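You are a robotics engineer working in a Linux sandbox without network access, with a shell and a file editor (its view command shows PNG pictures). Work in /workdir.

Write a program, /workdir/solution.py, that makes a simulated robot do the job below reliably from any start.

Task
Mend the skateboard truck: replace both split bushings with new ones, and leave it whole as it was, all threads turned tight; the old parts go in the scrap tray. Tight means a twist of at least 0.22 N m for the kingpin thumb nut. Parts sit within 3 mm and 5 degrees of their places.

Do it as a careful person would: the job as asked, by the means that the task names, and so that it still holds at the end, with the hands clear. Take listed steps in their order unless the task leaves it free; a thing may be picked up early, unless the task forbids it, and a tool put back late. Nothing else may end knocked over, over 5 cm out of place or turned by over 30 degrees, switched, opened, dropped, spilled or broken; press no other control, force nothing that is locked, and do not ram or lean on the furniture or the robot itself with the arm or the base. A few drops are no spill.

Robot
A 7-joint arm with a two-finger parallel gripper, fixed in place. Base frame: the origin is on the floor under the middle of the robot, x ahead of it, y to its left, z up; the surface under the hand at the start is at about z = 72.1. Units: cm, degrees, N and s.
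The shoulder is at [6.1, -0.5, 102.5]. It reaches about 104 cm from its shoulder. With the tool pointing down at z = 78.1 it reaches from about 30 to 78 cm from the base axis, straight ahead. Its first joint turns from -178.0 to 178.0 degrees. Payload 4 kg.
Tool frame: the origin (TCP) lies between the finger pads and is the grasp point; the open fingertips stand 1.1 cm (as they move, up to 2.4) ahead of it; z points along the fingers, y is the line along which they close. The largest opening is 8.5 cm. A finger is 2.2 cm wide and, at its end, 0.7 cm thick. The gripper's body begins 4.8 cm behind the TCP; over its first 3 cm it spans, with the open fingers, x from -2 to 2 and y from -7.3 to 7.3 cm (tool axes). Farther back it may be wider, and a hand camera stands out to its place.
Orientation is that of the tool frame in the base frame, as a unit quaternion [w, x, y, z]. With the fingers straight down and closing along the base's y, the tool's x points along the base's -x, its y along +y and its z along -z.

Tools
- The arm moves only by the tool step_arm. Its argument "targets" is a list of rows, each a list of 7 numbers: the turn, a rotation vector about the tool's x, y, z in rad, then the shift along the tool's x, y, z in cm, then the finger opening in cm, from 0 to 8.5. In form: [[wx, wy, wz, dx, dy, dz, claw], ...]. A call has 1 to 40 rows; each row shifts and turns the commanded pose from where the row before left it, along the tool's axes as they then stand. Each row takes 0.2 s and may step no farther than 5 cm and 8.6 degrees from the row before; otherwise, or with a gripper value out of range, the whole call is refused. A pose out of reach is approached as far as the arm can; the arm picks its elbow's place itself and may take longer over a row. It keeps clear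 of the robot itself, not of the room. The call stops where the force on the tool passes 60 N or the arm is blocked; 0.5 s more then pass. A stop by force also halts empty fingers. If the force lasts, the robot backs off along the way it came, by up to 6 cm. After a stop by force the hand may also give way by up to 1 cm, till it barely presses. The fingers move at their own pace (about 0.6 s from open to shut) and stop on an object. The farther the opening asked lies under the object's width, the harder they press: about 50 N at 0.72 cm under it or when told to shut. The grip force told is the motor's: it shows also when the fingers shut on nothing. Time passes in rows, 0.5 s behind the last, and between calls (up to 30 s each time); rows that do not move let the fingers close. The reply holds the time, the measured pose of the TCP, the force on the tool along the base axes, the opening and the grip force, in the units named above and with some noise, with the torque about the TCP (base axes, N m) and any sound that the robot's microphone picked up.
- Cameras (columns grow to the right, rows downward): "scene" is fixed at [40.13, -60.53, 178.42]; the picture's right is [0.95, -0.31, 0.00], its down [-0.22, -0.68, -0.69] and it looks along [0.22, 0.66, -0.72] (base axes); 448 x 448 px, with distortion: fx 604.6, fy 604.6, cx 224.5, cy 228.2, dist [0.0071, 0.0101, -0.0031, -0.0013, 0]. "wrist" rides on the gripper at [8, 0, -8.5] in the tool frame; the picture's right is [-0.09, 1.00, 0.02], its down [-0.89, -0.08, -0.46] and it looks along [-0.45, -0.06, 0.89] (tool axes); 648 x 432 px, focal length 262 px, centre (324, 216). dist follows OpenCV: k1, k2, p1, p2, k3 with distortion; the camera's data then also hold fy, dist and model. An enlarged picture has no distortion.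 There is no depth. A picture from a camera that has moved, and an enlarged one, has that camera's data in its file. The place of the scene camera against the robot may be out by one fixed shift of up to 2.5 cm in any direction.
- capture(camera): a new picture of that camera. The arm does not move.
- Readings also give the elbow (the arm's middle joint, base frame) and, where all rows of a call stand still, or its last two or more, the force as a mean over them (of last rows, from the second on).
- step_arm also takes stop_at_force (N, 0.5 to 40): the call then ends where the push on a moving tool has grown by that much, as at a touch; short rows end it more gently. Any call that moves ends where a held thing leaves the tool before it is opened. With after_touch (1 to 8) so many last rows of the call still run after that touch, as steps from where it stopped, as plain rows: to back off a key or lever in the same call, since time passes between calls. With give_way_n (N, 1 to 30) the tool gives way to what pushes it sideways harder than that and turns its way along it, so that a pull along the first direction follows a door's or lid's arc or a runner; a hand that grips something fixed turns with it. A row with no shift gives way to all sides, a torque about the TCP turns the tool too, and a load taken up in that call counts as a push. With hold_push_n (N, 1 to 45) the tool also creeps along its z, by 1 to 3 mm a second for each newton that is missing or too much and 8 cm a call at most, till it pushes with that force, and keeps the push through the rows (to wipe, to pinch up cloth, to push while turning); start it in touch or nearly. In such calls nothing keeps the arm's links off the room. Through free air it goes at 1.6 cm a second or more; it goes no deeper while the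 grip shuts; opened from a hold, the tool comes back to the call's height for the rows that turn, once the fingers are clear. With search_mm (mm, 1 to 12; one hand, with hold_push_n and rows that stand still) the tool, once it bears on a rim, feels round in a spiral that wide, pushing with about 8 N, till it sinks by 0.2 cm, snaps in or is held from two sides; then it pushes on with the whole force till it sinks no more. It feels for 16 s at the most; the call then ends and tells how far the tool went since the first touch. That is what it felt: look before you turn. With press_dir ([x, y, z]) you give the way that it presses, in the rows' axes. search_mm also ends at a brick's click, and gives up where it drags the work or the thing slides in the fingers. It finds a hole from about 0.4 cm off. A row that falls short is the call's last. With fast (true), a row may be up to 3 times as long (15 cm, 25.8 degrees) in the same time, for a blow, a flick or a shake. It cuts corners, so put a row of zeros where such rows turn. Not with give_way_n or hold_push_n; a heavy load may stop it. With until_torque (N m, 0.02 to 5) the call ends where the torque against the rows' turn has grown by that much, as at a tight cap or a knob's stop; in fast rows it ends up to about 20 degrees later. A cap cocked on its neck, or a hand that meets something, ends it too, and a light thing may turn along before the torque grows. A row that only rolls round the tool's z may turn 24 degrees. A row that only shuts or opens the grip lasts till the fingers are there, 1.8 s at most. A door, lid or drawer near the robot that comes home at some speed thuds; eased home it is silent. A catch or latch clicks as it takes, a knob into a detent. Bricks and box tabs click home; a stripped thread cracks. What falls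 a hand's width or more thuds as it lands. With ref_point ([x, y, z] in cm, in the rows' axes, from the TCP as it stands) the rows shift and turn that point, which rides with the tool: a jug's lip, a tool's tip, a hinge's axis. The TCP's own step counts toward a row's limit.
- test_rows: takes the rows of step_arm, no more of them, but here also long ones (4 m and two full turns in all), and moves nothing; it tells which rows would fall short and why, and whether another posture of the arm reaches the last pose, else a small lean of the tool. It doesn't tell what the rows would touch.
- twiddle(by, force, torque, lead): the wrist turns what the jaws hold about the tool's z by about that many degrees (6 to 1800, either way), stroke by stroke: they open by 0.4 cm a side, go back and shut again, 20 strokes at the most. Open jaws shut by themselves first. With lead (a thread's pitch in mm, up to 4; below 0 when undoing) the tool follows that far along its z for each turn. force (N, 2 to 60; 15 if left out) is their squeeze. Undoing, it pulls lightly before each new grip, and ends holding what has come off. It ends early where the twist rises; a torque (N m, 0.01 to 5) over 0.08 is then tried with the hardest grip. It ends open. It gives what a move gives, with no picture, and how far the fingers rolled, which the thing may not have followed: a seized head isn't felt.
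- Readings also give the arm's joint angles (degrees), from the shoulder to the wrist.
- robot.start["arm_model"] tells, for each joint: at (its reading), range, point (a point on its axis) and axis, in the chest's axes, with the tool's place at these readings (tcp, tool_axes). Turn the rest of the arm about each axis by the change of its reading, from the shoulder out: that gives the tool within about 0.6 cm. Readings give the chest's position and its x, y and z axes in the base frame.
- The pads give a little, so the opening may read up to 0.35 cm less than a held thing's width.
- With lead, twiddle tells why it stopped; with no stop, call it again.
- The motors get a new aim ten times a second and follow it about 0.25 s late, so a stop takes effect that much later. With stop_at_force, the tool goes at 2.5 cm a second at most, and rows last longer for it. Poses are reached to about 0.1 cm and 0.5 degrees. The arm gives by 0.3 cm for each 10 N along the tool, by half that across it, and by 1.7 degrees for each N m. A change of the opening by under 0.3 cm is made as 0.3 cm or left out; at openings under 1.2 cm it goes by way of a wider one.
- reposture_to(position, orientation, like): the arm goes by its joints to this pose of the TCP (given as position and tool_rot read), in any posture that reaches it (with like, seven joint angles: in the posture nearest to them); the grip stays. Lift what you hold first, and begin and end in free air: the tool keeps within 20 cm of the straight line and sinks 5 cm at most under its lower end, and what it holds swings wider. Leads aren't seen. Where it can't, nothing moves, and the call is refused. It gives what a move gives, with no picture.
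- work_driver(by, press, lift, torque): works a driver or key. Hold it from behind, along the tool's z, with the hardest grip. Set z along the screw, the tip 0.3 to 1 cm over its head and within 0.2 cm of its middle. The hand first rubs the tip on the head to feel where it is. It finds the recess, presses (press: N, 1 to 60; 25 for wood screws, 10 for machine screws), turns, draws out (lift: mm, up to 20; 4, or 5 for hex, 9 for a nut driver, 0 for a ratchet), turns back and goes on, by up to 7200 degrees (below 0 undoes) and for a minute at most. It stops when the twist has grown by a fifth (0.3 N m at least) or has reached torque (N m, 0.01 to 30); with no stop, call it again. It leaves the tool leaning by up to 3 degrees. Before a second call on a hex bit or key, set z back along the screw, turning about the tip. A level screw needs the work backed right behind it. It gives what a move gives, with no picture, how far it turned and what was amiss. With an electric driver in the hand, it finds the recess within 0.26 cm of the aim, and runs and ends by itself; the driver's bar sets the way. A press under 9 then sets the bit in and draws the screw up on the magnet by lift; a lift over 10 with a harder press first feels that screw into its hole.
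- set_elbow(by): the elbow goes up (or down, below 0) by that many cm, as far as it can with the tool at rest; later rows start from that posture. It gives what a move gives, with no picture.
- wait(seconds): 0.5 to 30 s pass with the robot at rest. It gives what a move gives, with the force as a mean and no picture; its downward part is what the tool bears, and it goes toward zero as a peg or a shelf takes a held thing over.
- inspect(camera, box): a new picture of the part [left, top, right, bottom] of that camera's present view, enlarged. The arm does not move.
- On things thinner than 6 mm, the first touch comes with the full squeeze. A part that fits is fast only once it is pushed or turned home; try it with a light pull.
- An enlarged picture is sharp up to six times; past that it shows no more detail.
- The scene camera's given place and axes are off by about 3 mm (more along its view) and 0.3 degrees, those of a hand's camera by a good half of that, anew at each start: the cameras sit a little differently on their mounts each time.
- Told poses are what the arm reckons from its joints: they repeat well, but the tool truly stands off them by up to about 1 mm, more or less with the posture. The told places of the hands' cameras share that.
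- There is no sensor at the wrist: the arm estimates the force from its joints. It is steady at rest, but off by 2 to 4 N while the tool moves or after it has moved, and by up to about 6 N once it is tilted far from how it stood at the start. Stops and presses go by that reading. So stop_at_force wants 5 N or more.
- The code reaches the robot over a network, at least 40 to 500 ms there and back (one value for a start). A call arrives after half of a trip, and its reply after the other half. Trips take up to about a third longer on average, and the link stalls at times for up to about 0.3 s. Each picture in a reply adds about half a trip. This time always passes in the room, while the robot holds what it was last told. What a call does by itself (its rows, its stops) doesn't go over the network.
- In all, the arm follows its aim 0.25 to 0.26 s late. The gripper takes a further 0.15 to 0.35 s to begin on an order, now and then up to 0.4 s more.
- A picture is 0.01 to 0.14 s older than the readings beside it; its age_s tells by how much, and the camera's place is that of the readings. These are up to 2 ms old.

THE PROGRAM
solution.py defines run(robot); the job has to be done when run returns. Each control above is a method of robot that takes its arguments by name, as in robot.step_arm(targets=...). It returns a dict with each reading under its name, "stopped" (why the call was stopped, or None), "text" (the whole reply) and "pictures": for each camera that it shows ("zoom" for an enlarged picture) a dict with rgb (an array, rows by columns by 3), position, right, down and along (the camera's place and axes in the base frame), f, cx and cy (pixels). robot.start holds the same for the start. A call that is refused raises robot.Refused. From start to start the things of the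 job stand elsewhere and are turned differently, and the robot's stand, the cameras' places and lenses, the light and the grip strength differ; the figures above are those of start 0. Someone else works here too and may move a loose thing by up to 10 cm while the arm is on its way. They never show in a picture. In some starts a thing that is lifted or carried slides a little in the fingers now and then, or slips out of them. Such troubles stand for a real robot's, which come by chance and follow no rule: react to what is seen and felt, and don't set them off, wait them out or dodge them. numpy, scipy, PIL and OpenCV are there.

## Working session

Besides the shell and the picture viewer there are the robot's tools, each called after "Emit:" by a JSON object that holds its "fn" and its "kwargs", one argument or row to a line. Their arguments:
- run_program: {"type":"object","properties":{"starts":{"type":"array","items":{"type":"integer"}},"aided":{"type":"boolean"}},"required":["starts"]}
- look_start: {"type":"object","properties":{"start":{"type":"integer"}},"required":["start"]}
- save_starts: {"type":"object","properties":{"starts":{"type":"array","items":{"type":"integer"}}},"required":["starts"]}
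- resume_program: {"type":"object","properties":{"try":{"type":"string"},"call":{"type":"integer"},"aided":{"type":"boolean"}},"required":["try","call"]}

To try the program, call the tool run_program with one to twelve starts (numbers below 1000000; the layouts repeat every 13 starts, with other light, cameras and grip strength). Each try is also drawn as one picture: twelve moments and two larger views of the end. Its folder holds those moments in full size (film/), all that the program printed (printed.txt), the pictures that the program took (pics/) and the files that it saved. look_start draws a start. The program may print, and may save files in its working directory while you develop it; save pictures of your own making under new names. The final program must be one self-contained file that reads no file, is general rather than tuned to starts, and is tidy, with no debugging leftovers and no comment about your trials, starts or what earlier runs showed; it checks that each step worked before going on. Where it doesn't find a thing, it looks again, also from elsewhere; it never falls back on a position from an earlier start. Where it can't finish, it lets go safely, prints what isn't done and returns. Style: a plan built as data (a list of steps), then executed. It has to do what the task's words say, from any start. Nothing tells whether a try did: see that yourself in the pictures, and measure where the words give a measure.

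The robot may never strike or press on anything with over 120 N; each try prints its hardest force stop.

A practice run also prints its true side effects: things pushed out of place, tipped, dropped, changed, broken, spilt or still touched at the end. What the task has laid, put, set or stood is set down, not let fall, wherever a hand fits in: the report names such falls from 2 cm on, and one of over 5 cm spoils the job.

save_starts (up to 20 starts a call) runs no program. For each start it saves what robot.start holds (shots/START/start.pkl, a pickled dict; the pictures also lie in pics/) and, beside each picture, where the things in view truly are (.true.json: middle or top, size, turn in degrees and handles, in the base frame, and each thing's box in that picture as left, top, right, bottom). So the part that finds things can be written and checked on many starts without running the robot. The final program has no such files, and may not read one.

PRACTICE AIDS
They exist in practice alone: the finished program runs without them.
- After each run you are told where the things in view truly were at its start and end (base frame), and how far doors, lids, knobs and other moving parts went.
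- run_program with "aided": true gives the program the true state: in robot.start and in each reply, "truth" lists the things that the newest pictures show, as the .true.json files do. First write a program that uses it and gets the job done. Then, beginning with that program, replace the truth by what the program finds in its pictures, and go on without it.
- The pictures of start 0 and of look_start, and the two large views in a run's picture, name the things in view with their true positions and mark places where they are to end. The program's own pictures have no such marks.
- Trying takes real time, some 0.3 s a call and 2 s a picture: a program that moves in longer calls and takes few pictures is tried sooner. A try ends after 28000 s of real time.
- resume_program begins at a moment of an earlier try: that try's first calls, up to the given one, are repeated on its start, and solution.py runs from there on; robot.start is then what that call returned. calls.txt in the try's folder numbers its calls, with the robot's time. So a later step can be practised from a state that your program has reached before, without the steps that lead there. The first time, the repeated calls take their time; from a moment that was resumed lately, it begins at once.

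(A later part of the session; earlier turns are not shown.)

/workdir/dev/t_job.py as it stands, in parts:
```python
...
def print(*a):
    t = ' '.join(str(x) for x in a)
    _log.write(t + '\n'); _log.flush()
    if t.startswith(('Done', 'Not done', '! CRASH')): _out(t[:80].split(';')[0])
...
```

```bash
cd /workdir && cat src/b_shapes.py src/c_parts.py
```

```text
# ---------------------------------------------------------------- shapes

AROUND = np.linspace(0, 2 * np.pi, 60, endpoint=False)


def ring(height, radius, lobes=0.0, depth=None, shift=(0, 0)):
    """A cross-section: a circle, a five-lobed curve or an ellipse."""
    wave = lobes * np.cos(5 * AROUND)
    return np.stack([shift[0] + (radius + wave) * np.cos(AROUND),
                     shift[1] + ((depth or radius) + wave) * np.sin(AROUND), np.full_like(AROUND, height)], -1)


def oblong(height, length, width, corner):
    """A cross-section: a rectangle with round corners."""
    half = np.array([length, width]) / 2
    square = np.c_[np.cos(AROUND), np.sin(AROUND)]
    outline = half * square / np.abs(square).max(1, keepdims=True)
    core = outline.clip(corner - half, half - corner)
    return np.c_[core + corner * unit(outline - core), np.full_like(AROUND, height)]


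def hull_planes(points):
    return np.unique(ConvexHull(points).equations.round(4), axis=0)


def path_inside(planes, points, eye):
    """How far each line from a point to the eye runs inside a convex body."""
    slope = unit(eye - points) @ planes[:, :3].T
    slope[np.abs(slope) < 1e-9] = 1e-9
    crossing = -(points @ planes[:, :3].T + planes[:, 3]) / slope
    return np.where(slope > 0, crossing, 1e9).min(1) - np.where(slope < 0, crossing, 0).max(1).clip(0)


class Solid:
    """A nearly convex body, spanned by rings. If it is sharp, each ring shows as an edge."""

    def __init__(self, rings, place=Pose(), sharp=True):
        self.rings, self.sharp = place.at(np.array(rings)), sharp
        self.axis = unit(self.rings[-1].mean(0) - self.rings[0].mean(0))
        self.points = self.rings[:, ::3].reshape(-1, 3)
        self.tangents = unit(np.roll(self.rings, -1, 1) - np.roll(self.rings, 1, 1))
        self.normals = unit(np.cross(self.tangents[1:] + self.tangents[:-1], np.diff(self.rings, axis=0)))
        self.planes = hull_planes(self.points)

    def edges(self, eye):
        """Points and directions of the rims and flanks that face the eye."""
        facing = np.sum(self.normals * (eye - self.rings[1:]), -1)
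        front = np.vstack([(self.rings[0] - eye) @ self.axis, facing, (eye - self.rings[-1]) @ self.axis]) > 0
        rims = (front[1:] | front[:-1]) & self.sharp
        points, tangents = [self.rings[rims]], [self.tangents[rims]]
        for i, j in np.argwhere(facing * np.roll(facing, 1, 1) < 0):
            share = facing[i, j] / (facing[i, j] - facing[i, j - 1])
            a, b = (1 - share) * self.rings[i:i + 2, j] + share * self.rings[i:i + 2, j - 1]
            count = int(np.linalg.norm(b - a) / 0.14)
            points.append(np.linspace(a, b, count + 2)[1:-1])
            tangents.append(np.tile(unit(b - a), (count, 1)))
        return np.vstack(points), np.vstack(tangents)


def fingertip(gap):
    """How far the fingertips stand ahead of the TCP."""
    return 2.4 - 5.7 + np.sqrt(5.7 ** 2 - (gap / 2 - 0.63) ** 2)


def finger_pieces(gap):
    """Corner points of the pads, their backs and their links, in the tool frame."""
    tip, inner = fingertip(gap), gap / 2
    pad = corners((-1.1, 1.1), (inner, inner + 0.7), (tip - 3.75, tip))
    back = corners((-0.8, 0.8), (inner + 0.7, inner + 1.4), (tip - 4.5, tip - 0.9))
    link = np.vstack([corners((-1.5, 1.5), (inner + 0.1, inner + 2.2), (tip - 3.9,)),
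                      corners((-2, 2), (0.9, 5.0 + 0.27 * gap), (-7.8,)),
                      corners((-2, 2), (3.9 + 0.4 * gap,), (-4.8,))])
    return [piece * [1, side, 1] for side in (1, -1) for piece in (pad, back, link)]


def hand_points(*gaps):
    """Points all over the wrist, its cameras and the fingers at these openings, in the tool frame."""
    pieces = [corners((-4, 4), (-4.5, 4.5), (-7, -31)), corners((4, 10.5), (-4.5, 4.5), (-7, -12)),
              corners((-7.5, 9.5), (-4.5, 4.5), (-10, -22))]
    pieces += [piece for gap in gaps for piece in finger_pieces(gap)]
    return np.unique(np.vstack([np.linspace(p[:, None], p[None], 7).reshape(-1, 3) for p in pieces]).round(2), axis=0)


# ---------------------------------------------------------------- what the things look like

PLAY = 1.2  # how much wider than a part the fingers open


class Kind:
    """A sort of thing, round its middle. Its first solid is the one that it is best told by.

    paint are points that show its colour (hue from, hue to, saturation from, saturation to); grain is the number
    of pixels to the cm that it is searched at; rests are the ways it can lie, each with the turns worth trying.
    """

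    def __init__(self, solids, paint, colour, grain, rests):
        self.solids, self.paint, self.colour, self.grain, self.rests = solids, np.vstack(paint), colour, grain, rests
        self.points = np.vstack([solid.points for solid in solids])
        self.radius = np.linalg.norm(self.points, axis=1).max()
        self.blocks = [solid.points for solid in solids]
        self.sure = 0.4 if len(solids) > 2 else 0.5  # the score from which a match is believed

    def bottom(self, pose):
        return pose.at(self.points)[:, 2].min()

    def turned(self, pose):
        return [pose.turned(turn(UP, yaw)) for yaw in self.rests[0][1]]

    def rolled(self, pose):
        """The poses that are easily taken for this one."""
        return [pose]

    def lying(self, spot):
        """All the poses in which it may lie on a spot."""
        poses = [Pose(R=turn(UP, yaw) @ rest) for rest, yaws in self.rests for yaw in yaws]
        return [pose + (spot - self.bottom(pose) * UP) for pose in poses]


class Tray(Kind):
    def __init__(self, length, width, height, taper, colour):
        rings = [oblong(0, length - taper, width - taper, 1), oblong(height, length, width, 1.1),
                 oblong(height, length - 0.5, width - 0.5, 0.9)]
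        super().__init__([Solid(rings)], [oblong(height, length - 2, width - 2, 1)], colour, 4,
                         [(UPRIGHT, range(0, 180, 6))])
        wall = np.stack([rings[1], oblong(height, length - 1.2, width - 1.2, 1)], 1)
        self.blocks = [oblong(TRAY_FLOOR, length, width, 1), *np.concatenate([wall, np.roll(wall, 1, 0)], 1)]


class Part(Kind):
    """A kind that goes on the kingpin.

    bore is the foot of its hole; twins are the turns that leave it alike; grip is the tool's pose for fitting it,
    and lean how far the tool may lean from that; ways are the turns of that grip in which it can be taken as well;
    widths are the fingers' gaps on it, across its hole and along it.
    """

    def __init__(self, *looks, bore, twins, grip, lean, ways, widths):
        super().__init__(*looks)
        self.bore, self.twins, self.grip, self.lean, self.widths = np.array(bore), np.array(twins), grip, lean, widths
        places = np.unique(grip.p * corners((1, -1), (1, -1), (1,)), axis=0)
        self.grips = [Pose(R=R @ turn(EX, roll)) @ Pose(place, grip.R @ turn(UP, flip))
                      for R in ways for place in places for roll in range(0, 360, 15) for flip in (0, 180)]

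    def rolled(self, pose):
        return [pose @ Pose(R=turn(EX, roll) @ turn(UP, flip)) for roll in range(0, 360, 15) for flip in (0, 180)]

    @staticmethod
    def by_faces(grip):
        return bool(abs(grip.R[2, 1]) > 0.7)

    def width(self, grip=None):
        return self.widths[self.by_faces(grip or self.grip)]

    def opened(self, grip=None):
        return self.width(grip) + PLAY

    def regarded(self, grip):
        """The same grip on that twin of the part on which it is most like the grip for fitting."""
        return Pose(R=self.twins[np.einsum("nij,jk,ik->n", self.twins, grip.R, self.grip.R).argmax()]) @ grip

    def nearest_rest(self, pose):
        """The number of the rest that a pose is nearest to, and the angle by which it is off."""
        cosines = [(self.twins @ rest[2] @ pose.R[2]).max() for rest, _ in self.rests]
        return np.argmax(cosines), np.degrees(np.arccos(min(max(cosines), 1)))

    def suits_fitting(self, grip):
        grip = self.regarded(grip)
        return angle_between(grip.z, self.grip.z) < self.lean and np.linalg.norm(grip.p - self.grip.p) < 2


def bushing(colour):
    half = [(0.6, 1.2), (0.7, 1.1), (0.7, 0.63), (0.6, 0.53)]
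    profile = [(-height, radius) for height, radius in half[::-1]] + half
    return Part([Solid([ring(*corner) for corner in profile])], [ring(-0.7, 0.87), ring(0, 1.14), ring(0.7, 0.87)],
                colour, 16, [(UPRIGHT, [0]), (turn(EY, 90), range(0, 180, 15))],
                bore=(0, 0, -0.7), twins=SPINS + [turn(EX, 180) @ spin for spin in SPINS],
                grip=Pose((0, 0, 1.85), pointing_down(90)), lean=10, ways=ANY_WAY, widths=(2.35, 1.4))


def thumb_nut():
    washer = [(-0.965, 0.5), (-0.965, 1.29), (-0.76, 1.29), (-0.76, 0.87)]
    knob = [(-0.46, 0.87), (-0.46, 1.435, 0.064), (-0.32, 1.57, 0.07), (0.78, 1.57, 0.07),
            (0.935, 1.435, 0.064), (0.965, 0.846), (0.965, 0.593)]
    paint = [ring(-0.39, 1.45, 0.06), ring(0.25, 1.5)[::2], ring(0.85, 1.45, 0.06), ring(0.95, 1.15)[::3]]
    return Part([Solid([ring(*corner) for corner in profile]) for profile in (knob, washer)], paint, BLUE, 14,
                [(UPRIGHT, range(0, 72, 18)), (turn(EY, -90), range(0, 360, 15)), (turn(EY, 180), range(0, 72, 18))],
                bore=(0, 0, -0.965), twins=SPINS,
                grip=Pose((0, 0, 1.55), pointing_down(90)), lean=10, ways=ANY_WAY, widths=(3.15, 1.9))


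def hanger():
    axle = Pose(R=np.column_stack([EY, UP, EX]))
    eye = [(-0.6, 0.63), (-0.6, 1.67), (-0.54, 1.73), (-0.06, 1.73), (0, 1.67), (0, 0.63)]
    wheel = [(-1.815, 1.576), (-1.815, 2.5), (-1.415, 2.907), (1.415, 2.907), (1.815, 2.5), (1.815, 1.576)]
    half = [(7, 0.68, 0.68, (0, 0)), (4.2, 0.87, 0.86, (0, -0.09)), (1.5, 1.64, 1.21, (-0.09, -0.37))]
    sections = [(-x, *rest) for x, *rest in half] + [(0, 1.75, 1.25, (-0.11, -0.4))] + half[::-1]
    body = [ring(x, width, depth=height, shift=shift) for x, width, height, shift in sections]
    solids = [Solid([ring(*corner) for corner in eye], Pose((0, -3.205, -0.547))),
              Solid([ring(-3.3, 0.45), ring(-1.4, 0.55)], Pose((0, 1.2, 0)), sharp=False),
              *(Solid([ring(x + middle, r) for x, r in wheel], axle) for middle in (-8.625, 8.625)),
              *(Solid(piece, axle, sharp=False) for piece in (body[:2], body[1:-1], body[-2:]))]
    return Part(solids, [axle.at(section) for section in body[1:-1]], METAL, 5,
                [(turn(EX, roll), range(0, 360, 6)) for roll in (17, -59, 145)],
                bore=(0, -3.205, -1.147), twins=[UPRIGHT],
                grip=Pose(R=turn(EX, -8)) @ Pose((-8.625, -2.25, 0.8), pointing_down(90)), lean=25,
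                ways=[UPRIGHT], widths=(3.65, 3.65))


BLUE, GREEN, BROWN, RED = (172, 245, 0.35, 1), (75, 155, 0.2, 1), (-15, 55, 0.25, 1), (-25, 22, 0.45, 1)
WHITE, METAL = (0, 360, 0, 0.4), (0, 360, 0, 0.6)
UPRIGHT, SPINS, TRAY_FLOOR = np.eye(3), [turn(UP, yaw) for yaw in range(0, 360, 3)], 0.4
ANY_WAY = [turn(UP, yaw) for yaw in range(0, 180, 15)] + [turn(EY, 90)]
OLD_BUSHING, NEW_BUSHING, NUT, HANGER = bushing(BROWN), bushing(GREEN), thumb_nut(), hanger()
SCRAP_TRAY, SPARES_TRAY = Tray(14, 11, 2.95, 0.3, RED), Tray(15, 10, 1.2, 0.7, WHITE)

# The truck's frame: its origin is the foot of the kingpin, x runs along the axle, y from the kingpin to the axle.
TABLE, DECK, THREAD_START, PIN_TOP = -8.23, -2.5, 0.9, 4.8
LOWER_SEAT, HANGER_SEAT = Pose((0, 0, 0.7)), Pose((0, 3.205, 2.547))
UPPER_SEAT, NUT_SEAT = Pose((0, 0, 2.7)), Pose((0, 0, 4.365))
TRUCK = Kind([Solid(s.rings, seat, s.sharp) for kind, seat in ((NUT, NUT_SEAT), (HANGER, HANGER_SEAT))
              for s in kind.solids], [NUT_SEAT.at(NUT.paint), ring(DECK, 3, shift=(3, -6))], BLUE, 5,
             [(UPRIGHT, range(0, 360, 5))])
BOARD = np.vstack([ring(DECK, 9.6, depth=12, shift=(0, y)) for y in (3.3, -38.3)])
PIN_AND_BOARD = [Solid([ring(0, 0.48), ring(PIN_TOP, 0.48)]), Solid([BOARD - 1.5 * UP, BOARD - 1.1 * UP])]
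FIXTURES = {
    "deck": BOARD[BOARD[:, 1] < 12.5],
    "nose": BOARD - 0.7 * UP,
    "strap": corners((-10.6, 10.6), (-22.2, -19), (DECK + 0.4,)),
    "feet of the strap": corners((-13.5, 13.5), (-22.2, -19), (TABLE + 0.8,)),
    "baseplate": corners((-2.9, 2.9), (-2.3, 6.3), (-1.2,)),
    "pivot cup": ring(0, 1.2, shift=(0, 4.4)),
    "kingpin": ring(PIN_TOP, 1.1),
    "other truck": corners((-10.6, 10.6), (-37, -28), (5.5,)),
}
OFF_THE_TABLE = corners((-70, -36.5), (-70, 70), (TABLE + 3,))
LEAFLET_FOOT, ROOM_UNDER_BOARD = 13, 3.4


def leaflet(bays):
    """Blocks for the room that the leaflet may take up, sloping back from behind the board and from these bays."""
    for y in range(-30, 36, 2):
        foot = max([LEAFLET_FOOT] + [x for x, start, end in bays if start <= y <= end - 2])
        yield from (corners((foot + 0.36 * z, 45), (y, y + 2), (TABLE + z + 2,)) for z in range(4, 27, 2))
```

```bash
cd /workdir && sed -n 78,100p runs/029_start301/calls.txt; ls runs/029_start301/pics | head -150 | tr '\n' ' '; cat dev/lib.py | head -60; cat dev/t_log.py dev/t_job.py dev/t_drop.py dev/build.sh
```

```text
78 347.9 s inspect
79 355.2 s step_arm
80 356.2 s step_arm
81 356.2 s inspect
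82 363.4 s step_arm
83 364.7 s step_arm
84 366.3 s step_arm
85 366.3 s inspect
86 371.9 s step_arm
87 373.5 s step_arm
88 373.5 s inspect
89 376.0 s step_arm
90 381.4 s step_arm
91 383.2 s step_arm
92 386.8 s step_arm
93 386.9 s inspect
94 388.7 s step_arm
95 390.9 s step_arm
96 392.5 s step_arm
97 392.6 s inspect
98 398.2 s step_arm
99 398.3 s inspect
100 430.2 s step_arm
000_scene.json 000_scene.png 000_wrist.json 000_wrist.png 001_scene.json 001_scene.png 005_zoom.json 005_zoom.png 008_zoom.json 008_zoom.png 010_zoom.json 010_zoom.png 013_zoom.json 013_zoom.png 015_zoom.json 015_zoom.png 018_zoom.json 018_zoom.png 020_zoom.json 020_zoom.png 026_wrist.json 026_wrist.png 029_zoom.json 029_zoom.png 031_zoom.json 031_zoom.png 034_zoom.json 034_zoom.png 036_zoom.json 036_zoom.png 039_zoom.json 039_zoom.png 041_zoom.json 041_zoom.png 043_zoom.json 043_zoom.png 046_zoom.json 046_zoom.png 048_zoom.json 048_zoom.png 051_zoom.json 051_zoom.png 053_zoom.json 053_zoom.png 055_zoom.json 055_zoom.png 059_zoom.json 059_zoom.png 066_zoom.json 066_zoom.png 071_zoom.json 071_zoom.png 077_zoom.json 077_zoom.png 080_zoom.json 080_zoom.png 087_zoom.json 087_zoom.png 090_zoom.json 090_zoom.png 096_zoom.json 096_zoom.png 099_zoom.json 099_zoom.png 104_zoom.json 104_zoom.png 107_zoom.json 107_zoom.png 113_zoom.json 113_zoom.png 117_zoom.json 117_zoom.png 119_zoom.json 119_zoom.png 122_zoom.json 122_zoom.png 124_zoom.json 124_zoom.png 126_zoom.json 126_zoom.png 128_zoom.json 128_zoom.png 130_zoom.json 130_zoom.png 132_zoom.json 132_zoom.png 134_zoom.json 134_zoom.png 137_zoom.json 137_zoom.png 139_zoom.json 139_zoom.png 141_zoom.json 141_zoom.png 143_zoom.json 143_zoom.png 145_zoom.json 145_zoom.png 147_zoom.json 147_zoom.png 149_zoom.json 149_zoom.png 151_zoom.json 151_zoom.png 154_zoom.json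 154_zoom.png 156_zoom.json 156_zoom.png 158_zoom.json 158_zoom.png 161_zoom.json 161_zoom.png 166_zoom.json 166_zoom.png 171_zoom.json 171_zoom.png 174_zoom.json 174_zoom.png 176_zoom.json 176_zoom.png 179_zoom.json 179_zoom.png 185_zoom.json 185_zoom.png 187_zoom.json 187_zoom.png 191_zoom.json 191_zoom.png 194_zoom.json 194_zoom.png 200_zoom.json 200_zoom.png 202_zoom.json 202_zoom.png 207_zoom.json 207_zoom.png 210_zoom.json 210_zoom.png 216_zoom.json 216_zoom.png 219_zoom.json 219_zoom.png 225_zoom.json 225_zoom.png 228_zoom.json 228_zoom.png 234_zoom.json 234_zoom.png 237_zoom.json 237_zoom.png import glob, pickle, json, time, sys
for _f in sorted(glob.glob('/workdir/src/*.py')): exec(compile(open(_f).read(), _f, 'exec'))
np.set_printoptions(precision=3, suppress=True, linewidth=200)
def load(f, shift=(0,0,0)):
    d=pickle.load(open(f,'rb')); q=d['q']
    p=Picture(d['pic'], Pose(d['p'], Rotation.from_quat([q[1],q[2],q[3],q[0]]).as_matrix()), d['gap'], np.array(d.get('shift',shift))); p.truth=d.get('truth'); p.raw=d['pic']['rgb']; p.meta=d; return p
def draw(pic, items, cover=(), sc=1):
    im=cv2.resize(np.ascontiguousarray(getattr(pic,'raw',pic.rgb)).astype(np.uint8),None,fx=sc,fy=sc,interpolation=cv2.INTER_CUBIC)
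    for shape,pose in items:
        P,T,_=pic.edges(shape,pose) or (np.zeros((0,3)),)*3
        for u,v in (pic.pixels(P)+.5)*sc-.5: cv2.circle(im,(int(round(u)),int(round(v))),1,(255,0,255),-1)
    return im
def save(tiles,cols,f='/tmp/a.png',sc=1):
    tiles=[cv2.resize(t,None,fx=sc,fy=sc,interpolation=cv2.INTER_AREA) for t in tiles]
    h=max(t.shape[0] for t in tiles); w=max(t.shape[1] for t in tiles)
    tiles=[np.pad(t,((0,h-t.shape[0]),(0,w-t.shape[1]),(0,0))) for t in tiles]
    tiles=tiles+[tiles[0]*0]*(-len(tiles)%cols)
    cv2.imwrite(f,np.vstack([np.hstack(tiles[k:k+cols]) for k in range(0,len(tiles),cols)])[...,::-1])
def show(pose): return '%s yaw %.1f tilt %s'%(pose.p, heading_of(pose.R[:,0]), np.degrees(pose.z[:2]).round(1))
def fit_dims(make, dims, obs, free, widths=(.1,.08,.06,.05,.04,.03,.03,.02,.02), cover=()):
    """obs: list of [pose, pictures, slack]; Gauss-Newton on the dims and the poses together"""
    for w in widths:
        S=make(**dims); Ss=[make(**dict(dims,**{k:dims[k]+.01})) for k in free]
        n=len(free)+6*len(obs); A=np.eye(n)*1.0; b=np.zeros(n)
        for oi,(pose,pics,slack) in enumerate(obs):
            k0=len(free)+6*oi; A[k0:k0+6,k0:k0+6]+=np.diag(1/np.r_[slack[:3],np.radians(slack[3:])]**2)
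            for pic in pics:
                P,T,_=pic.edges(S,pose)
                if len(P)<20: continue
                ac,off,wt=pic.nearest_edges(P,T,w); q=pic.camera.local(P)
                sl=(np.c_[ac,-np.sum(ac*q[:,:2],1)/q[:,2]]*(pic.f/q[:,2:]))@pic.camera.R.T
                J=np.zeros((len(P),n)); J[:,k0:k0+6]=np.c_[sl,np.cross(P-pose.p,sl)]
                from scipy.spatial import cKDTree
                for k,S2 in enumerate(Ss):
                    P2=pose.at(np.vstack([s.edges(pose.local(pic.eye))[0] for s in S2.solids])); d,i=cKDTree(P2).query(P)
                    J[:,k]=np.where(d<.03,np.sum((P2[i]-P)*sl,1)/.01,0)
                W=wt/(1+2*w*pic.scale(pose.p))**2; A+=J.T@(W[:,None]*J); b+=J.T@(W*off)
        x=np.linalg.solve(A,b)
        for k,name in enumerate(free): dims[name]=round(float(dims[name]+x[k]),3)
        for oi,o in enumerate(obs):
            s=x[len(free)+6*oi:][:6]; o[0]=Pose(o[0].p+s[:3],Rotation.from_rotvec(s[3:]).as_matrix()@o[0].R)
    return dims
import os
def loadm(f, shift=None):
    """a picture of a run, by its m###.pkl"""
    d=pickle.load(open(f,'rb')); q=d['q']; n=int(os.path.basename(f)[1:-4])+d.get('offset',0)
    ms=sorted(glob.glob(os.path.dirname(f)+'/m[0-9]*.pkl')); g=sorted(glob.glob(os.path.dirname(f)+'/pics/*.png'))[ms.index(f)-len(ms):]
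    if d['pic'].get('rgb') is None: d['pic']['rgb']=cv2.imdecode(d['png'],1) if 'png' in d else cv2.imread(g[0])[...,::-1].copy()
    p=Picture(d['pic'], Pose(d['p'], Rotation.from_quat([q[1],q[2],q[3],q[0]]).as_matrix()), d['gap'], np.array(d['shift'] if shift is None else shift)); p.truth=d.get('truth'); p.raw=d['pic']['rgb']; p.meta=d; return p
def tagged(run, tag, shift=None):
    return [loadm(f,shift) for f in sorted(glob.glob(run+'/m*.pkl')) if pickle.load(open(f,'rb')).get('tag')==tag]
SETS=sorted(glob.glob('/workdir/runs/015_*')+['/workdir/runs/014_start1'],key=lambda s:int(s.split('start')[1]))
def true_truck(run):
    T=pickle.load(open(run+'/truth.pkl','rb')); nut=[t for t in T if 'thumb' in t['name']][0]['centre']; h=[t for t in T if 'hanger' in t['name']][0]
    return Pose([nut[0],nut[1],h['foot_top_z'][0]+.8],turn(UP,h['yaw']+90)),T
def fits(run):
    out=[]; f=open('/workdir/runs/%s/fits.pkl'%run,'rb')
    try:
        while True:
            w,k,ns,s,p,R=pickle.load(f); out.append((w,k,ns,s,Pose(p,R)))


# ---- development only
import pickle
np.set_printoptions(precision=2, suppress=True, linewidth=200)
_look, _call = Arm.look, Arm.call
_n = [0]
TRUTH = [None]
class _Spy:
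    def __init__(s, robot): s.r = robot; s.n = 0; s.start = robot.start; s.Refused = robot.Refused
    def __getattr__(s, name):
        def f(**kw):
            s.n += 1
            s.last = getattr(s.r, name)(**kw)
            if s.last.get('truth'): TRUTH[0] = s.last['truth']
            return s.last
        return f
def look(self, point=None, radius=None, tag=''):
    pic = _look(self, point, radius)
    r = self.robot.last; d = dict(r['pictures']['wrist' if point is None else 'zoom'])
    png = cv2.imencode('.png', np.ascontiguousarray(d['rgb']))[1]; d['rgb'] = None
    x, y, z, w = Rotation.from_matrix(self.tool.R).as_quat()
    pic.n = self.robot.n
    pickle.dump(dict(pic=d, png=png, p=self.tool.p, q=[w, x, y, z], gap=self.gap, shift=self.camera_shift.copy(), truth=r.get('truth'), point=point, tag=tag), open('m%03d.pkl' % self.robot.n, 'wb'))
    return pic
def call(self, name, **kw):
    r = _call(self, name, **kw)
    skip = ('time','position','tool_rot','ft_force','wrist_torque','finger_gap','finger_force','joint angles','elbow','chest position','chest axes','truth','pictures','mean force','stopped')
    extra = [l[:150] for l in r['text'].split('\n') if l.split(':')[0] not in skip and not l.startswith(('joints allow','stopped'))]
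    print('   .%d %s%s t%.0f' % (self.robot.n, name if name != 'step_arm' else 'r%d' % len(kw['targets']), {k: v for k, v in kw.items() if k != 'targets'} or '', r['time']), self.tool.p, 'J7 %.0f' % self.roll, np.degrees(self.tool.z[:2]).round(1), 'F', r['ft_force'], 'gap', self.gap, self.squeeze, (r['stopped'] or '')[:110], extra or '')
    return r
Arm.look, Arm.call = look, call
def truth(name): return [t for t in TRUTH[0] or [] if name in t['name']]
def show(pose): return '%s yaw %.1f z %s' % (pose.p, heading_of(pose.R[:, 0]), np.degrees(pose.z).round(1))
import builtins, time, traceback
_log = open('log.txt', 'w')
_out = builtins.print
def print(*a):
    t = ' '.join(str(x) for x in a)
    _log.write(t + '\n'); _log.flush()
    if t.startswith(('Done', 'Not done', '! CRASH')): _out(t[:80].split(';')[0])
NAMES = {id(v): k for k, v in list(globals().items()) if isinstance(v, Kind)}
TNAME = dict(NUT='thumb', HANGER='hanger', OLD_BUSHING='split', NEW_BUSHING='barrel', SCRAP_TRAY='scrap tray', SPARES_TRAY='spares', TRUCK='thumb')
_match, _carry = match, carry_out
JOB = [None]
def match(kind, guesses, pictures, radius, slack, **kw):
    s, p = _match(kind, guesses, pictures, radius, slack, **kw)
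    if kw: return s, p
    who = traceback.extract_stack()[-2].name
    T = [t for t in truth(TNAME[NAMES[id(kind)]]) if 'centre' in t]
    t = min(T, key=lambda t: np.linalg.norm(t['centre'] - p.p)) if T else None
    job = JOB[0]
    rel = ('hand ' + show(kind.regarded(p.inverse() @ job.arm.tool))) if who == 'see_grip' else ('truck ' + show(job.truck.inverse() @ p)) if job and job.truck else ''
    print('  M', who, NAMES[id(kind)], [q.n for q in pictures], '%.2f' % s, show(p), '|', rel, '| err %s y%s t%s' % (p.p - t['centre'], t['yaw'], t['tilt']) if t else '')
    pickle.dump((who, NAMES[id(kind)], [q.n for q in pictures], s, p.p, p.R), open('fits.pkl', 'ab'))
    return s, p
def state(job):
    P = lambda p: p and (p.p, p.R)
    return dict(truck=P(job.truck), shift=job.arm.camera_shift, things={k: P(t.pose) for k, t in job.things.items()}, mount=P(job.arm.mount))
def restore(job, s):
    job.place_truck(Pose(*s['truck'])); job.arm.camera_shift = np.array(s['shift'])
    for k, p in s['things'].items(): job.things[k].pose = p and Pose(*p)
def carry_out(job, text, *a):
    JOB[0] = job
    print('STEP', text, 'call', job.arm.robot.n)
    pickle.dump((text, job.arm.robot.n, state(job)), open('states.pkl', 'ab'))
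    ok = _carry(job, text, *a)
    if 'measure' in text: print('TRUCK', show(job.truck), job.arm.camera_shift)
    return ok
_run = run
def run(robot):
    try: _run(_Spy(robot))
    except Exception as e: print(traceback.format_exc()); print('! CRASH', repr(e))
_find = Bench.find
def find(self, thing):
    if self.arm.robot.n > 900: raise SystemExit('too many calls')
    return _find(self, thing)
Bench.find = find
_likely = Bench.likely_places
_refine = refine
def refine(kind, pose, pictures, slack):
    r = _refine(kind, pose, pictures, slack); _seen.append(round(float(r[0]), 2)); return r
_seen = []
def likely_places(self, thing, picture, spots, radius):
    _seen.clear(); t = time.time()
    r = _likely(self, thing, picture, spots, radius)
    print('  L', NAMES[id(thing.kind)], picture.n, sorted(set(_seen))[::-1][:5], [self.truck.local(p.p).round(1) if self.truck else p.p for p in r], '%.1fs' % (time.time() - t))
    return r
Bench.likely_places = likely_places
_closer = Bench.look_closer
def look_closer(self, thing, guess, first):
    r = _closer(self, thing, guess, first); print('  C %.2f' % r[0], _seen[-3:]); return r
Bench.look_closer = look_closer
# ---- forced drops, development only
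_pass = Bench.pass_over
_drops = {}
_step_now = [None]
_carry2 = carry_out
def carry_out(job, text, *a):
    if not _drops:
        rng = np.random.default_rng(int(abs(np.sum(job.arm.robot.start['pictures']['scene']['position'])) * 100) + SALT)
        for i in rng.choice(DROP_STEPS, N_DROPS, replace=False): _drops[PLAN[i][0]] = rng.uniform(0, 1) ** 1.3
        _drops[None] = 0
    _step_now[0] = text
    return _carry2(job, text, *a)
def pass_over(self, target, opening=8.5):
    if self.held and _step_now[0] in _drops:
        share = _drops.pop(_step_now[0]); arm = self.arm; real = arm.step
        def step(rows, **o):
            arm.step = real
            k = min(max(int(share * len(rows)), 1), len(rows) - 3, 36)
            T = [[*map(float, r), float(arm.opening)] for r in rows[:k]] + [[*map(float, r), float(self.held.kind.opened() + 0.4)] for r in rows[k:k + 3]]
            arm.call('step_arm', targets=T)
            print('! DROP', _step_now[0], '%.2f' % share, self.truck.local(self.held_pose().p))
            arm.set_opening(arm.opening)
            raise Setback('forced')
        arm.step = step
    return _pass(self, target, opening)
Bench.pass_over = pass_over
SALT, N_DROPS, DROP_STEPS = 1, 4, [6, 7, 8, 10, 11, 12, 13, 14]
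#!/bin/bash
# usage: build.sh [tail files...]
cd /workdir; cat src/*.py "$@" > solution.py; python3 -m py_compile solution.py && wc -l solution.py
```

```bash
cd /workdir && python -c "
import cv2,numpy as np
fs=['06_363s','07_454s','08_543s','09_639s']
ims=[cv2.imread('runs/029_start301/film/%s.png'%f) for f in fs]
print([i.shape for i in ims])
ims=[cv2.resize(i,(640,640),interpolation=cv2.INTER_CUBIC) for i in ims]
cv2.imwrite('/tmp/a.png',np.vstack([np.hstack(ims[:2]),np.hstack(ims[2:])]))
"
```

```text
[(400, 640, 3), (400, 640, 3), (400, 640, 3), (400, 640, 3)]
```

View /tmp/a.png

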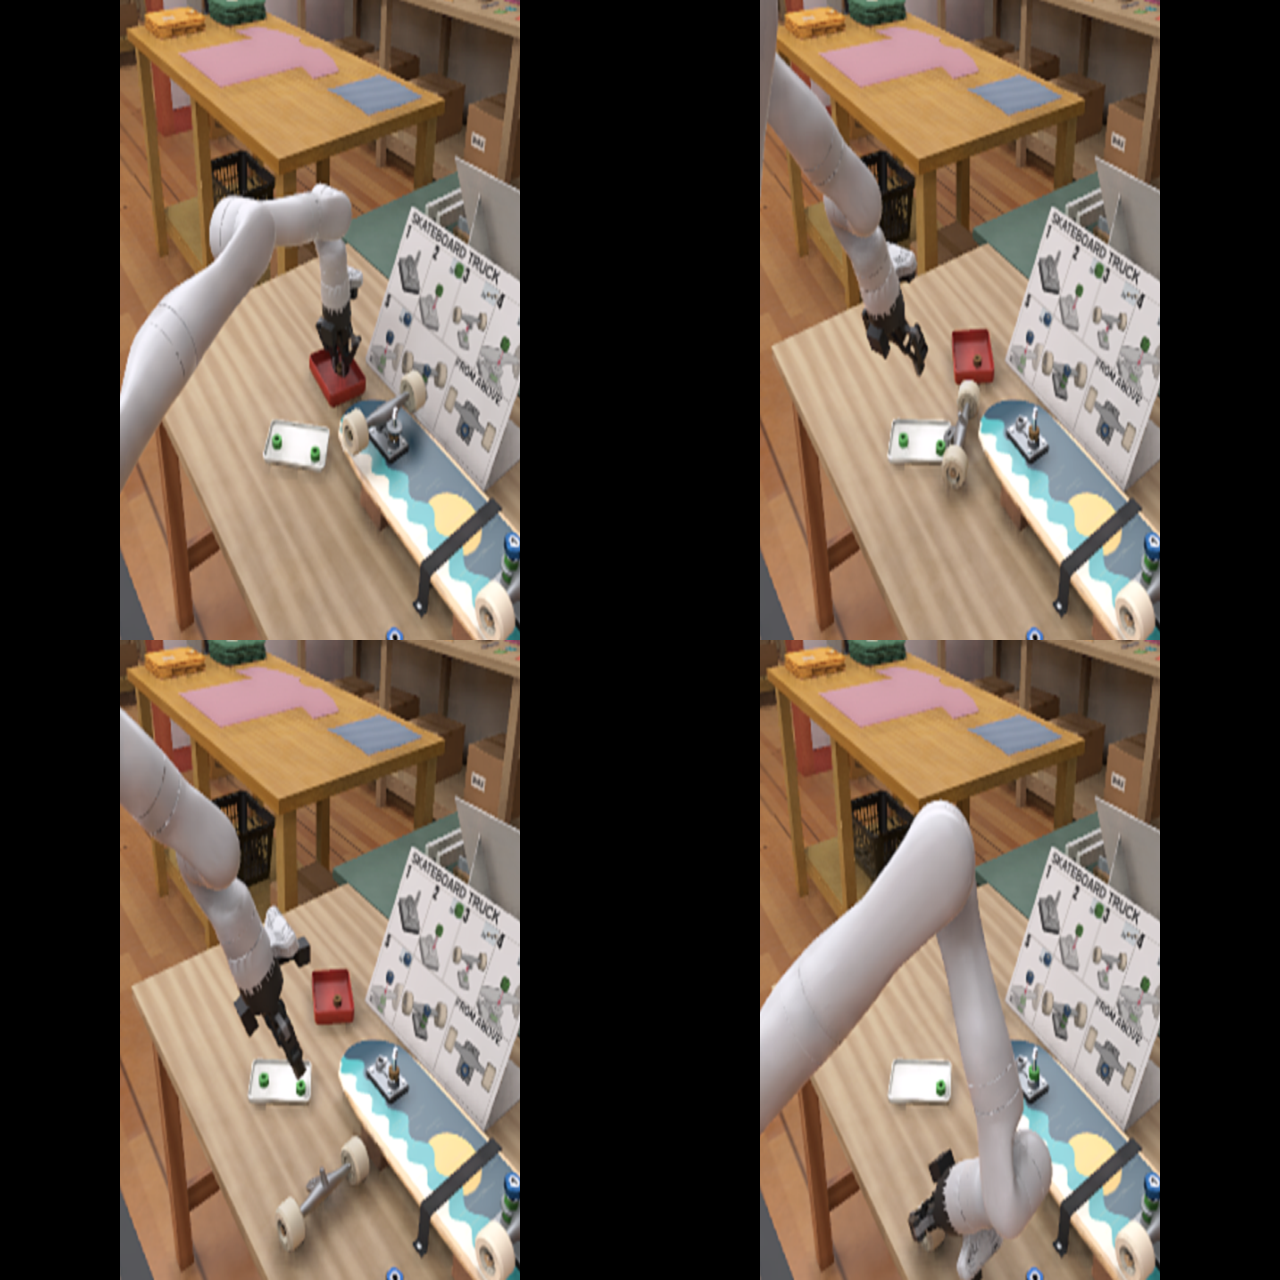

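View /workdir/runs/029_start302/film.png

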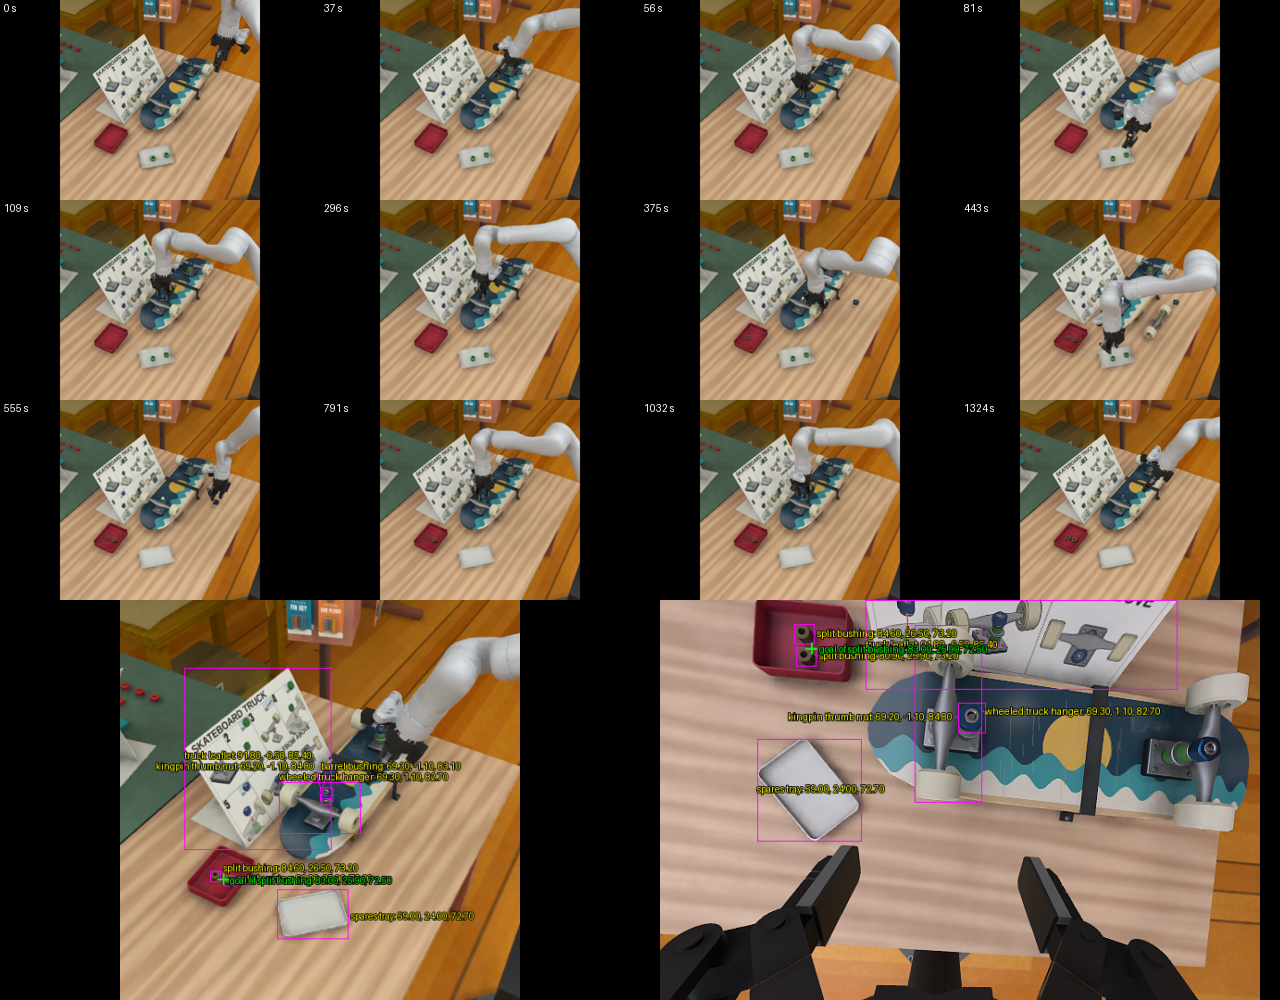

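View /workdir/runs/029_start304/film.png

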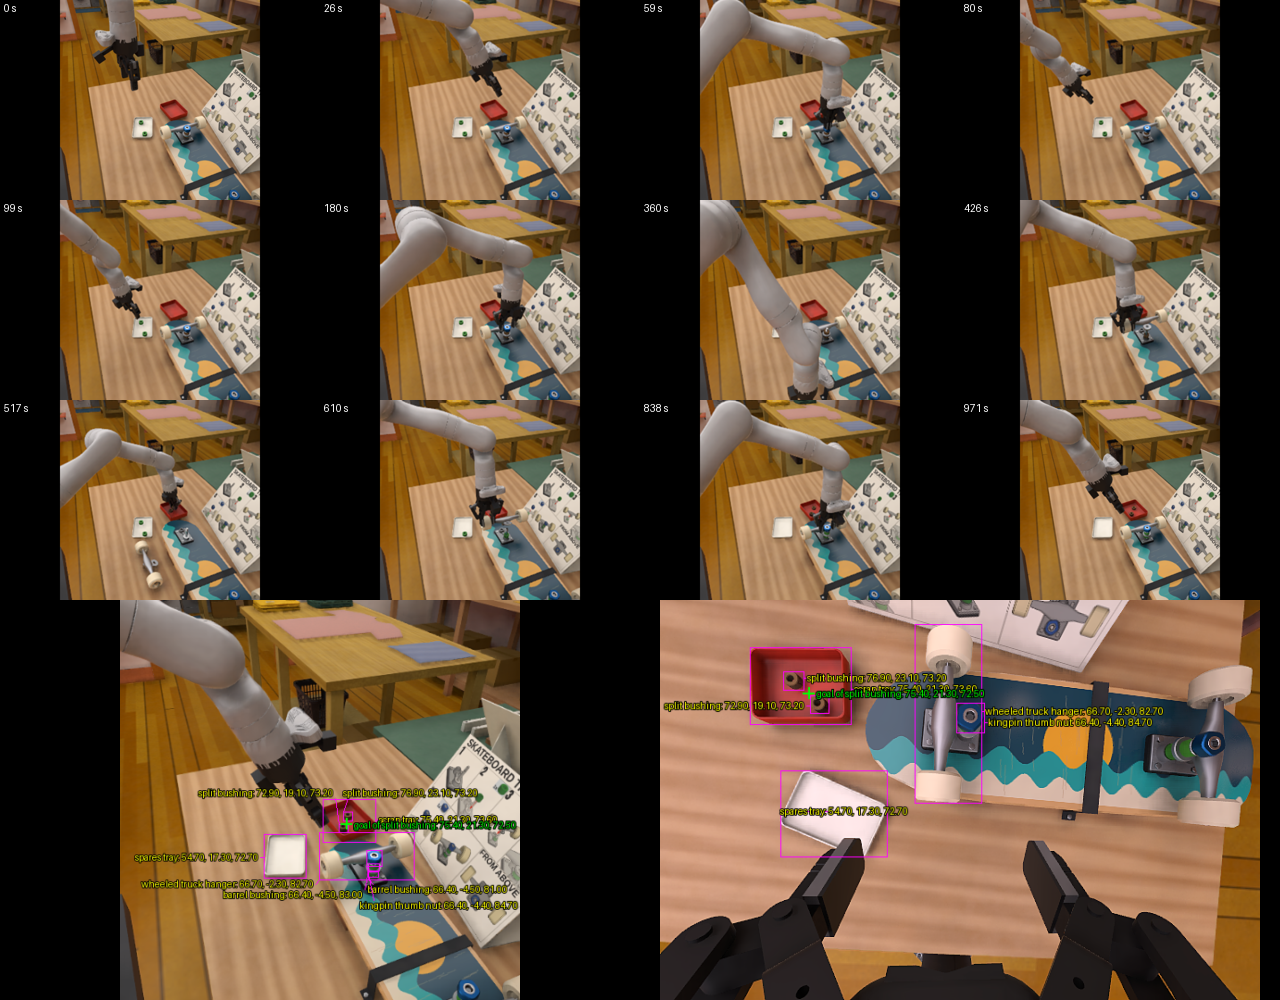

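```bash
cd /workdir && cp solution.py /tmp/solution_029.py && diff -r src /tmp/src_028 && echo same; grep -n twiddle runs/029_start302/calls.txt; wc -l runs/029_start30[24]/calls.txt; cat src/d_vision.py
```

```text
same
50:50 171.7 s twiddle
54:54 242.1 s twiddle
58:58 295.5 s twiddle
186:186 651.9 s twiddle
190:190 717.3 s twiddle
194:194 790.9 s twiddle
198:198 807.8 s twiddle
207:207 890.3 s twiddle
211:211 961.4 s twiddle
215:215 1032.0 s twiddle
219:219 1051.1 s twiddle
240:240 1149.0 s twiddle
244:244 1214.4 s twiddle
248:248 1289.2 s twiddle
252:252 1306.1 s twiddle
  263 runs/029_start302/calls.txt
  253 runs/029_start304/calls.txt
  516 total


# ---------------------------------------------------------------- pictures

# How far a guess may be out: three shifts and three turns, in the base axes.
FREE, NEAR, FLAT = (1, 1, 1, 20, 20, 20), (1, 1, 0.15, 6, 6, 20), (1, 1, 0.02, 0.1, 0.1, 20)
LEVEL, ON_PIN, SLIGHT = (1, 1, 1, 0.05, 0.05, 20), (0.03, 0.03, 0.5, 0.3, 0.3, 20), (0.05, 0.05, 0.05, 1, 1, 1)
BORDER = 80  # pixels round the maps, for sliding over their rim


class Picture:
    """A picture with its camera, and the hand as it stood. The camera's place is corrected by shift."""

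    def __init__(self, data, tool, gap, shift=(0, 0, 0)):
        self.rgb = cv2.GaussianBlur(np.asarray(data["rgb"], np.float32), (0, 0), 0.7)
        self.hsv = cv2.cvtColor(self.rgb / 255, cv2.COLOR_RGB2HSV)
        self.camera = Pose(data["position"], np.column_stack([data[k] for k in ("right", "down", "along")]))
        self.camera += tool.R @ shift
        self.eye, self.f, self.centre = self.camera.p, data["f"], np.array([data["cx"], data["cy"]]) - 0.5
        self.size = np.array(self.rgb.shape[1::-1])
        self.tool, self.cover = tool, [(hull_planes(piece), tool) for piece in finger_pieces(gap)]
        self.known_maps = {}

    def behind(self, solids, pose):
        """Note that these solids hide what lies behind them."""
        self.cover += [(solid.planes, pose) for solid in solids]
        return self

    def pixels(self, points):
        q = self.camera.local(points)
        return self.centre + self.f * q[..., :2] / np.maximum(q[..., 2:], 0.1)

    def scale(self, point):
        """Pixels to the cm at that point."""
        return self.f / max(self.camera.local(point)[2], 1.0)

    def on_level(self, uv, z):
        """Where the pixels' rays meet the height z."""
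        xy = (np.asarray(uv, float) - self.centre) / self.f
        rays = np.concatenate([xy, np.ones_like(xy[..., :1])], -1) @ self.camera.R.T
        return self.eye + rays * (z - self.eye[2]) / np.minimum(rays[..., 2:], -0.01)

    def shows(self, points, cover=()):
        uv = self.pixels(points)
        seen = np.all((uv > 3) & (uv < self.size - 4), -1)
        for planes, pose in [*cover, *self.cover]:
            seen[seen] = path_inside(planes, pose.local(points[seen]), pose.local(self.eye)) < 0.2
        return seen

    def edges(self, kind, pose):
        """Points and directions of the edges that a thing would show; None if too little of it is in view.

        With them come weights that pick out its first solid, or low ones for all edges if that solid is hidden.
        """
        edges = [solid.edges(pose.local(self.eye)) for solid in kind.solids]
        points, tangents = map(np.vstack, zip(*edges))
        first = np.arange(len(points)) < len(edges[0][0])
        seen = self.shows(pose.at(points), [(solid.planes, pose) for solid in kind.solids])
        if seen.mean() < 0.15:
            return None
        telling = first[seen] / first[seen].mean() if seen[first].mean() > 0.15 else np.full(seen.sum(), 0.6)
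        return pose.at(points[seen]), tangents[seen] @ pose.R.T, telling

    def mask(self, colour):
        hue, saturation = self.hsv[..., 0], self.hsv[..., 1]
        return ((hue - colour[0]) % 360 <= colour[1] - colour[0]) & (saturation == saturation.clip(*colour[2:]))

    def bleach(self, points):
        """Take the colour out of the patch that these points span."""
        cv2.fillConvexPoly(self.hsv, cv2.convexHull(np.rint(self.pixels(points)).astype(np.int32)), (0, 0, 0))

    def paint_pixels(self, kind, pose):
        points = pose.at(kind.paint)
        return self.pixels(points[self.shows(points, [(solid.planes, pose) for solid in kind.solids])])

    def painted(self, kind, pose):
        """The share of a thing's surface that has its colour."""
        u, v = np.rint(self.paint_pixels(kind, pose)).astype(int).T
        return self.mask(kind.colour)[v, u].sum() / max(len(u), 5)

    def sample(self, uv):
        uv = uv.astype(np.float32)
        return cv2.remap(self.rgb, uv[..., 0], uv[..., 1], cv2.INTER_LINEAR, borderMode=cv2.BORDER_REPLICATE)

    def nearest_edges(self, points, tangents, spread):
        """Look across each model edge for a picture edge about spread cm away at most.

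        Gives the directions looked in, the distances in pixels and how clear the edges are (0 to 1).
        """
        uv = self.pixels(points)
        along = unit(self.pixels(points + 0.01 * tangents) - uv)
        across = along[:, ::-1] * [1, -1]
        sigma = max(spread * self.scale(points.mean(0)), 0.8)
        steps = np.arange(-int(2.5 * sigma) - 3, int(2.5 * sigma) + 4)
        line = uv[:, None] + steps[:, None] * across[:, None]
        colour = sum(self.sample(line + k * along[:, None]) for k in (-3, -1.5, 0, 1.5, 3)) / 5
        slope = np.linalg.norm(colour[:, 2:] - colour[:, :-2], axis=-1) / (colour[:, 1:-1].mean(-1) + 40)
        before, here, after = slope[:, :-2], slope[:, 1:-1], slope[:, 2:]
        clear = (here >= before) * (here > after) * here ** 2 / (here ** 2 + 0.07 ** 2)
        offset = steps[2:-2] + (0.5 * (after - before) / np.maximum(2 * here - before - after, 1e-6)).clip(-1, 1)
        clear *= np.exp(-0.5 * (offset / sigma) ** 2)
        best = np.arange(len(uv)), clear.argmax(1)
        return across, offset[best], clear[best]

    def maps(self, zoom, colour):
        """Of the shrunken picture: how clearly an edge runs in each of eight directions, and where the colour is."""
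        if (zoom, colour) not in self.known_maps:
            small, mask = (cv2.resize(np.float32(image), None, fx=zoom, fy=zoom, interpolation=cv2.INTER_AREA)
                           for image in (self.rgb, self.mask(colour)))
            light = 4 * (small.mean(-1, keepdims=True) + 40)
            du, dv = cv2.Sobel(small, -1, 1, 0) / light, cv2.Sobel(small, -1, 0, 1) / light
            energy = np.array([np.sum((dv * np.cos(a) - du * np.sin(a)) ** 2, -1) for a in np.arange(8) * np.pi / 8])
            edges = energy / (energy + 0.12 ** 2) * (energy / (energy + np.roll(energy, 4, 0) + 1e-9)) ** 4
            edges = [cv2.GaussianBlur(cv2.dilate(edge, None), (0, 0), 1) for edge in edges]
            self.known_maps[zoom, colour] = np.pad(np.float32([*edges, mask]), [(0, 0), (BORDER,) * 2, (BORDER,) * 2])
        return self.known_maps[zoom, colour]


def score_of(all_edges, first_edges, paint):
    """The score of a match (0 to 1), from how well all edges, those of the first solid and the colour agree."""
    return np.sqrt(all_edges * first_edges) * np.minimum(1.5 * paint, 1)


def slide(kind, pose, picture, radius):
    """Slide a thing level, by up to radius, to where it matches the picture best. Gives the score and the pose."""
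    edges = picture.edges(kind, pose)
    if not edges:
        return 0.0, pose
    zoom = min(2 ** (round(2 * np.log2(kind.grain / picture.scale(pose.p))) / 2), 1)
    reach = min(int(radius * zoom * picture.scale(pose.p)), BORDER - 1)
    windows = sliding_window_view(picture.maps(zoom, kind.colour), (2 * reach + 1,) * 2, (1, 2))

    def round_about(layers, pixels):
        u, v = ((pixels + 0.5) * zoom).astype(int).T + BORDER - reach
        return windows[layers, v, u] / max(len(u), 5)

    points, tangents, telling = (part[::len(part) // 200 + 1] for part in edges)
    uv = picture.pixels(points)
    directions = np.rint(heading_of((picture.pixels(points + 0.01 * tangents) - uv).T) / 22.5).astype(int) % 8
    agreement, paint = round_about(directions, uv), round_about(8, picture.paint_pixels(kind, pose))
    scores = score_of(agreement.sum(0), np.tensordot(np.float32(telling), agreement, 1), paint.sum(0))
    shift = (np.array(np.unravel_index(scores.argmax(), scores.shape)[::-1]) - reach) / zoom
    middle = points.mean(0)
    return scores.max(), pose + (picture.on_level(picture.pixels(middle) + shift, middle[2]) - middle)


def refine(kind, pose, pictures, slack):
    """Draw a thing's edges onto the pictures' edges. Gives the score and the pose."""
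    prior = 1 / np.r_[slack[:3], np.radians(slack[3:])] ** 2
    start = pose
    for width in np.r_[np.geomspace(2 / kind.grain, 0.025, 9), 0.025, 0.025]:
        normal = np.diag(prior)
        pull = prior * np.r_[start.p - pose.p, rotvec(start.R @ pose.R.T)]
        agreement = dict.fromkeys(pictures, (0, 0))
        for picture in pictures:
            edges = picture.edges(kind, pose)
            if not edges:
                continue
            points, tangents, telling = edges
            across, offset, weight = picture.nearest_edges(points, tangents, width)
            q = picture.camera.local(points)
            slope = np.c_[across, -np.sum(across * q[:, :2], 1) / q[:, 2]] * (picture.f / q[:, 2:])
            slope = slope @ picture.camera.R.T
            J = np.c_[slope, np.cross(points - pose.p, slope)]
            W = weight / (2 + 6 * width * picture.scale(pose.p)) ** 2
            normal += J.T @ (W[:, None] * J)
            pull += J.T @ (W * offset)
            agreement[picture] = weight.mean(), np.mean(telling * weight)
        step = np.linalg.solve(normal, pull)
        pose = Pose(pose.p + step[:3], Rotation.from_rotvec(step[3:]).as_matrix() @ pose.R)
    return np.mean([score_of(*agreement[picture], picture.painted(kind, pose)) for picture in pictures]), pose


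def slack_of(kind):
    return FLAT if isinstance(kind, Tray) else FREE


def best_first(hits):
    return sorted(hits, key=lambda hit: -hit[0])


def triangulate(kind, pose, pictures, reach):
    """Move a pose along its ray in the first picture, by up to reach, to where it matches the others best."""
    poses = [pose + depth * unit(pose.p - pictures[0].eye) for depth in np.linspace(-reach, reach, 13)]
    return max(poses, key=lambda pose: sum(slide(kind, pose, picture, reach / 10)[0] for picture in pictures[1:]))


def match(kind, guesses, pictures, radius, slack, tries=8):
    """The score and pose of the best fit near any of the guesses."""
    poses = [pose for _, pose in best_first(slide(kind, guess, pictures[0], radius) for guess in guesses)[:tries]]
    if len(pictures) > 1 and slack is FREE:
        poses = [triangulate(kind, pose, pictures, 1.5) for pose in poses]
    return best_first(refine(kind, pose, pictures, slack) for pose in poses)[0]
```

```bash
cd /workdir && dev/build.sh dev/t_log.py dev/t_job.py
```

```text
1428 solution.py
```

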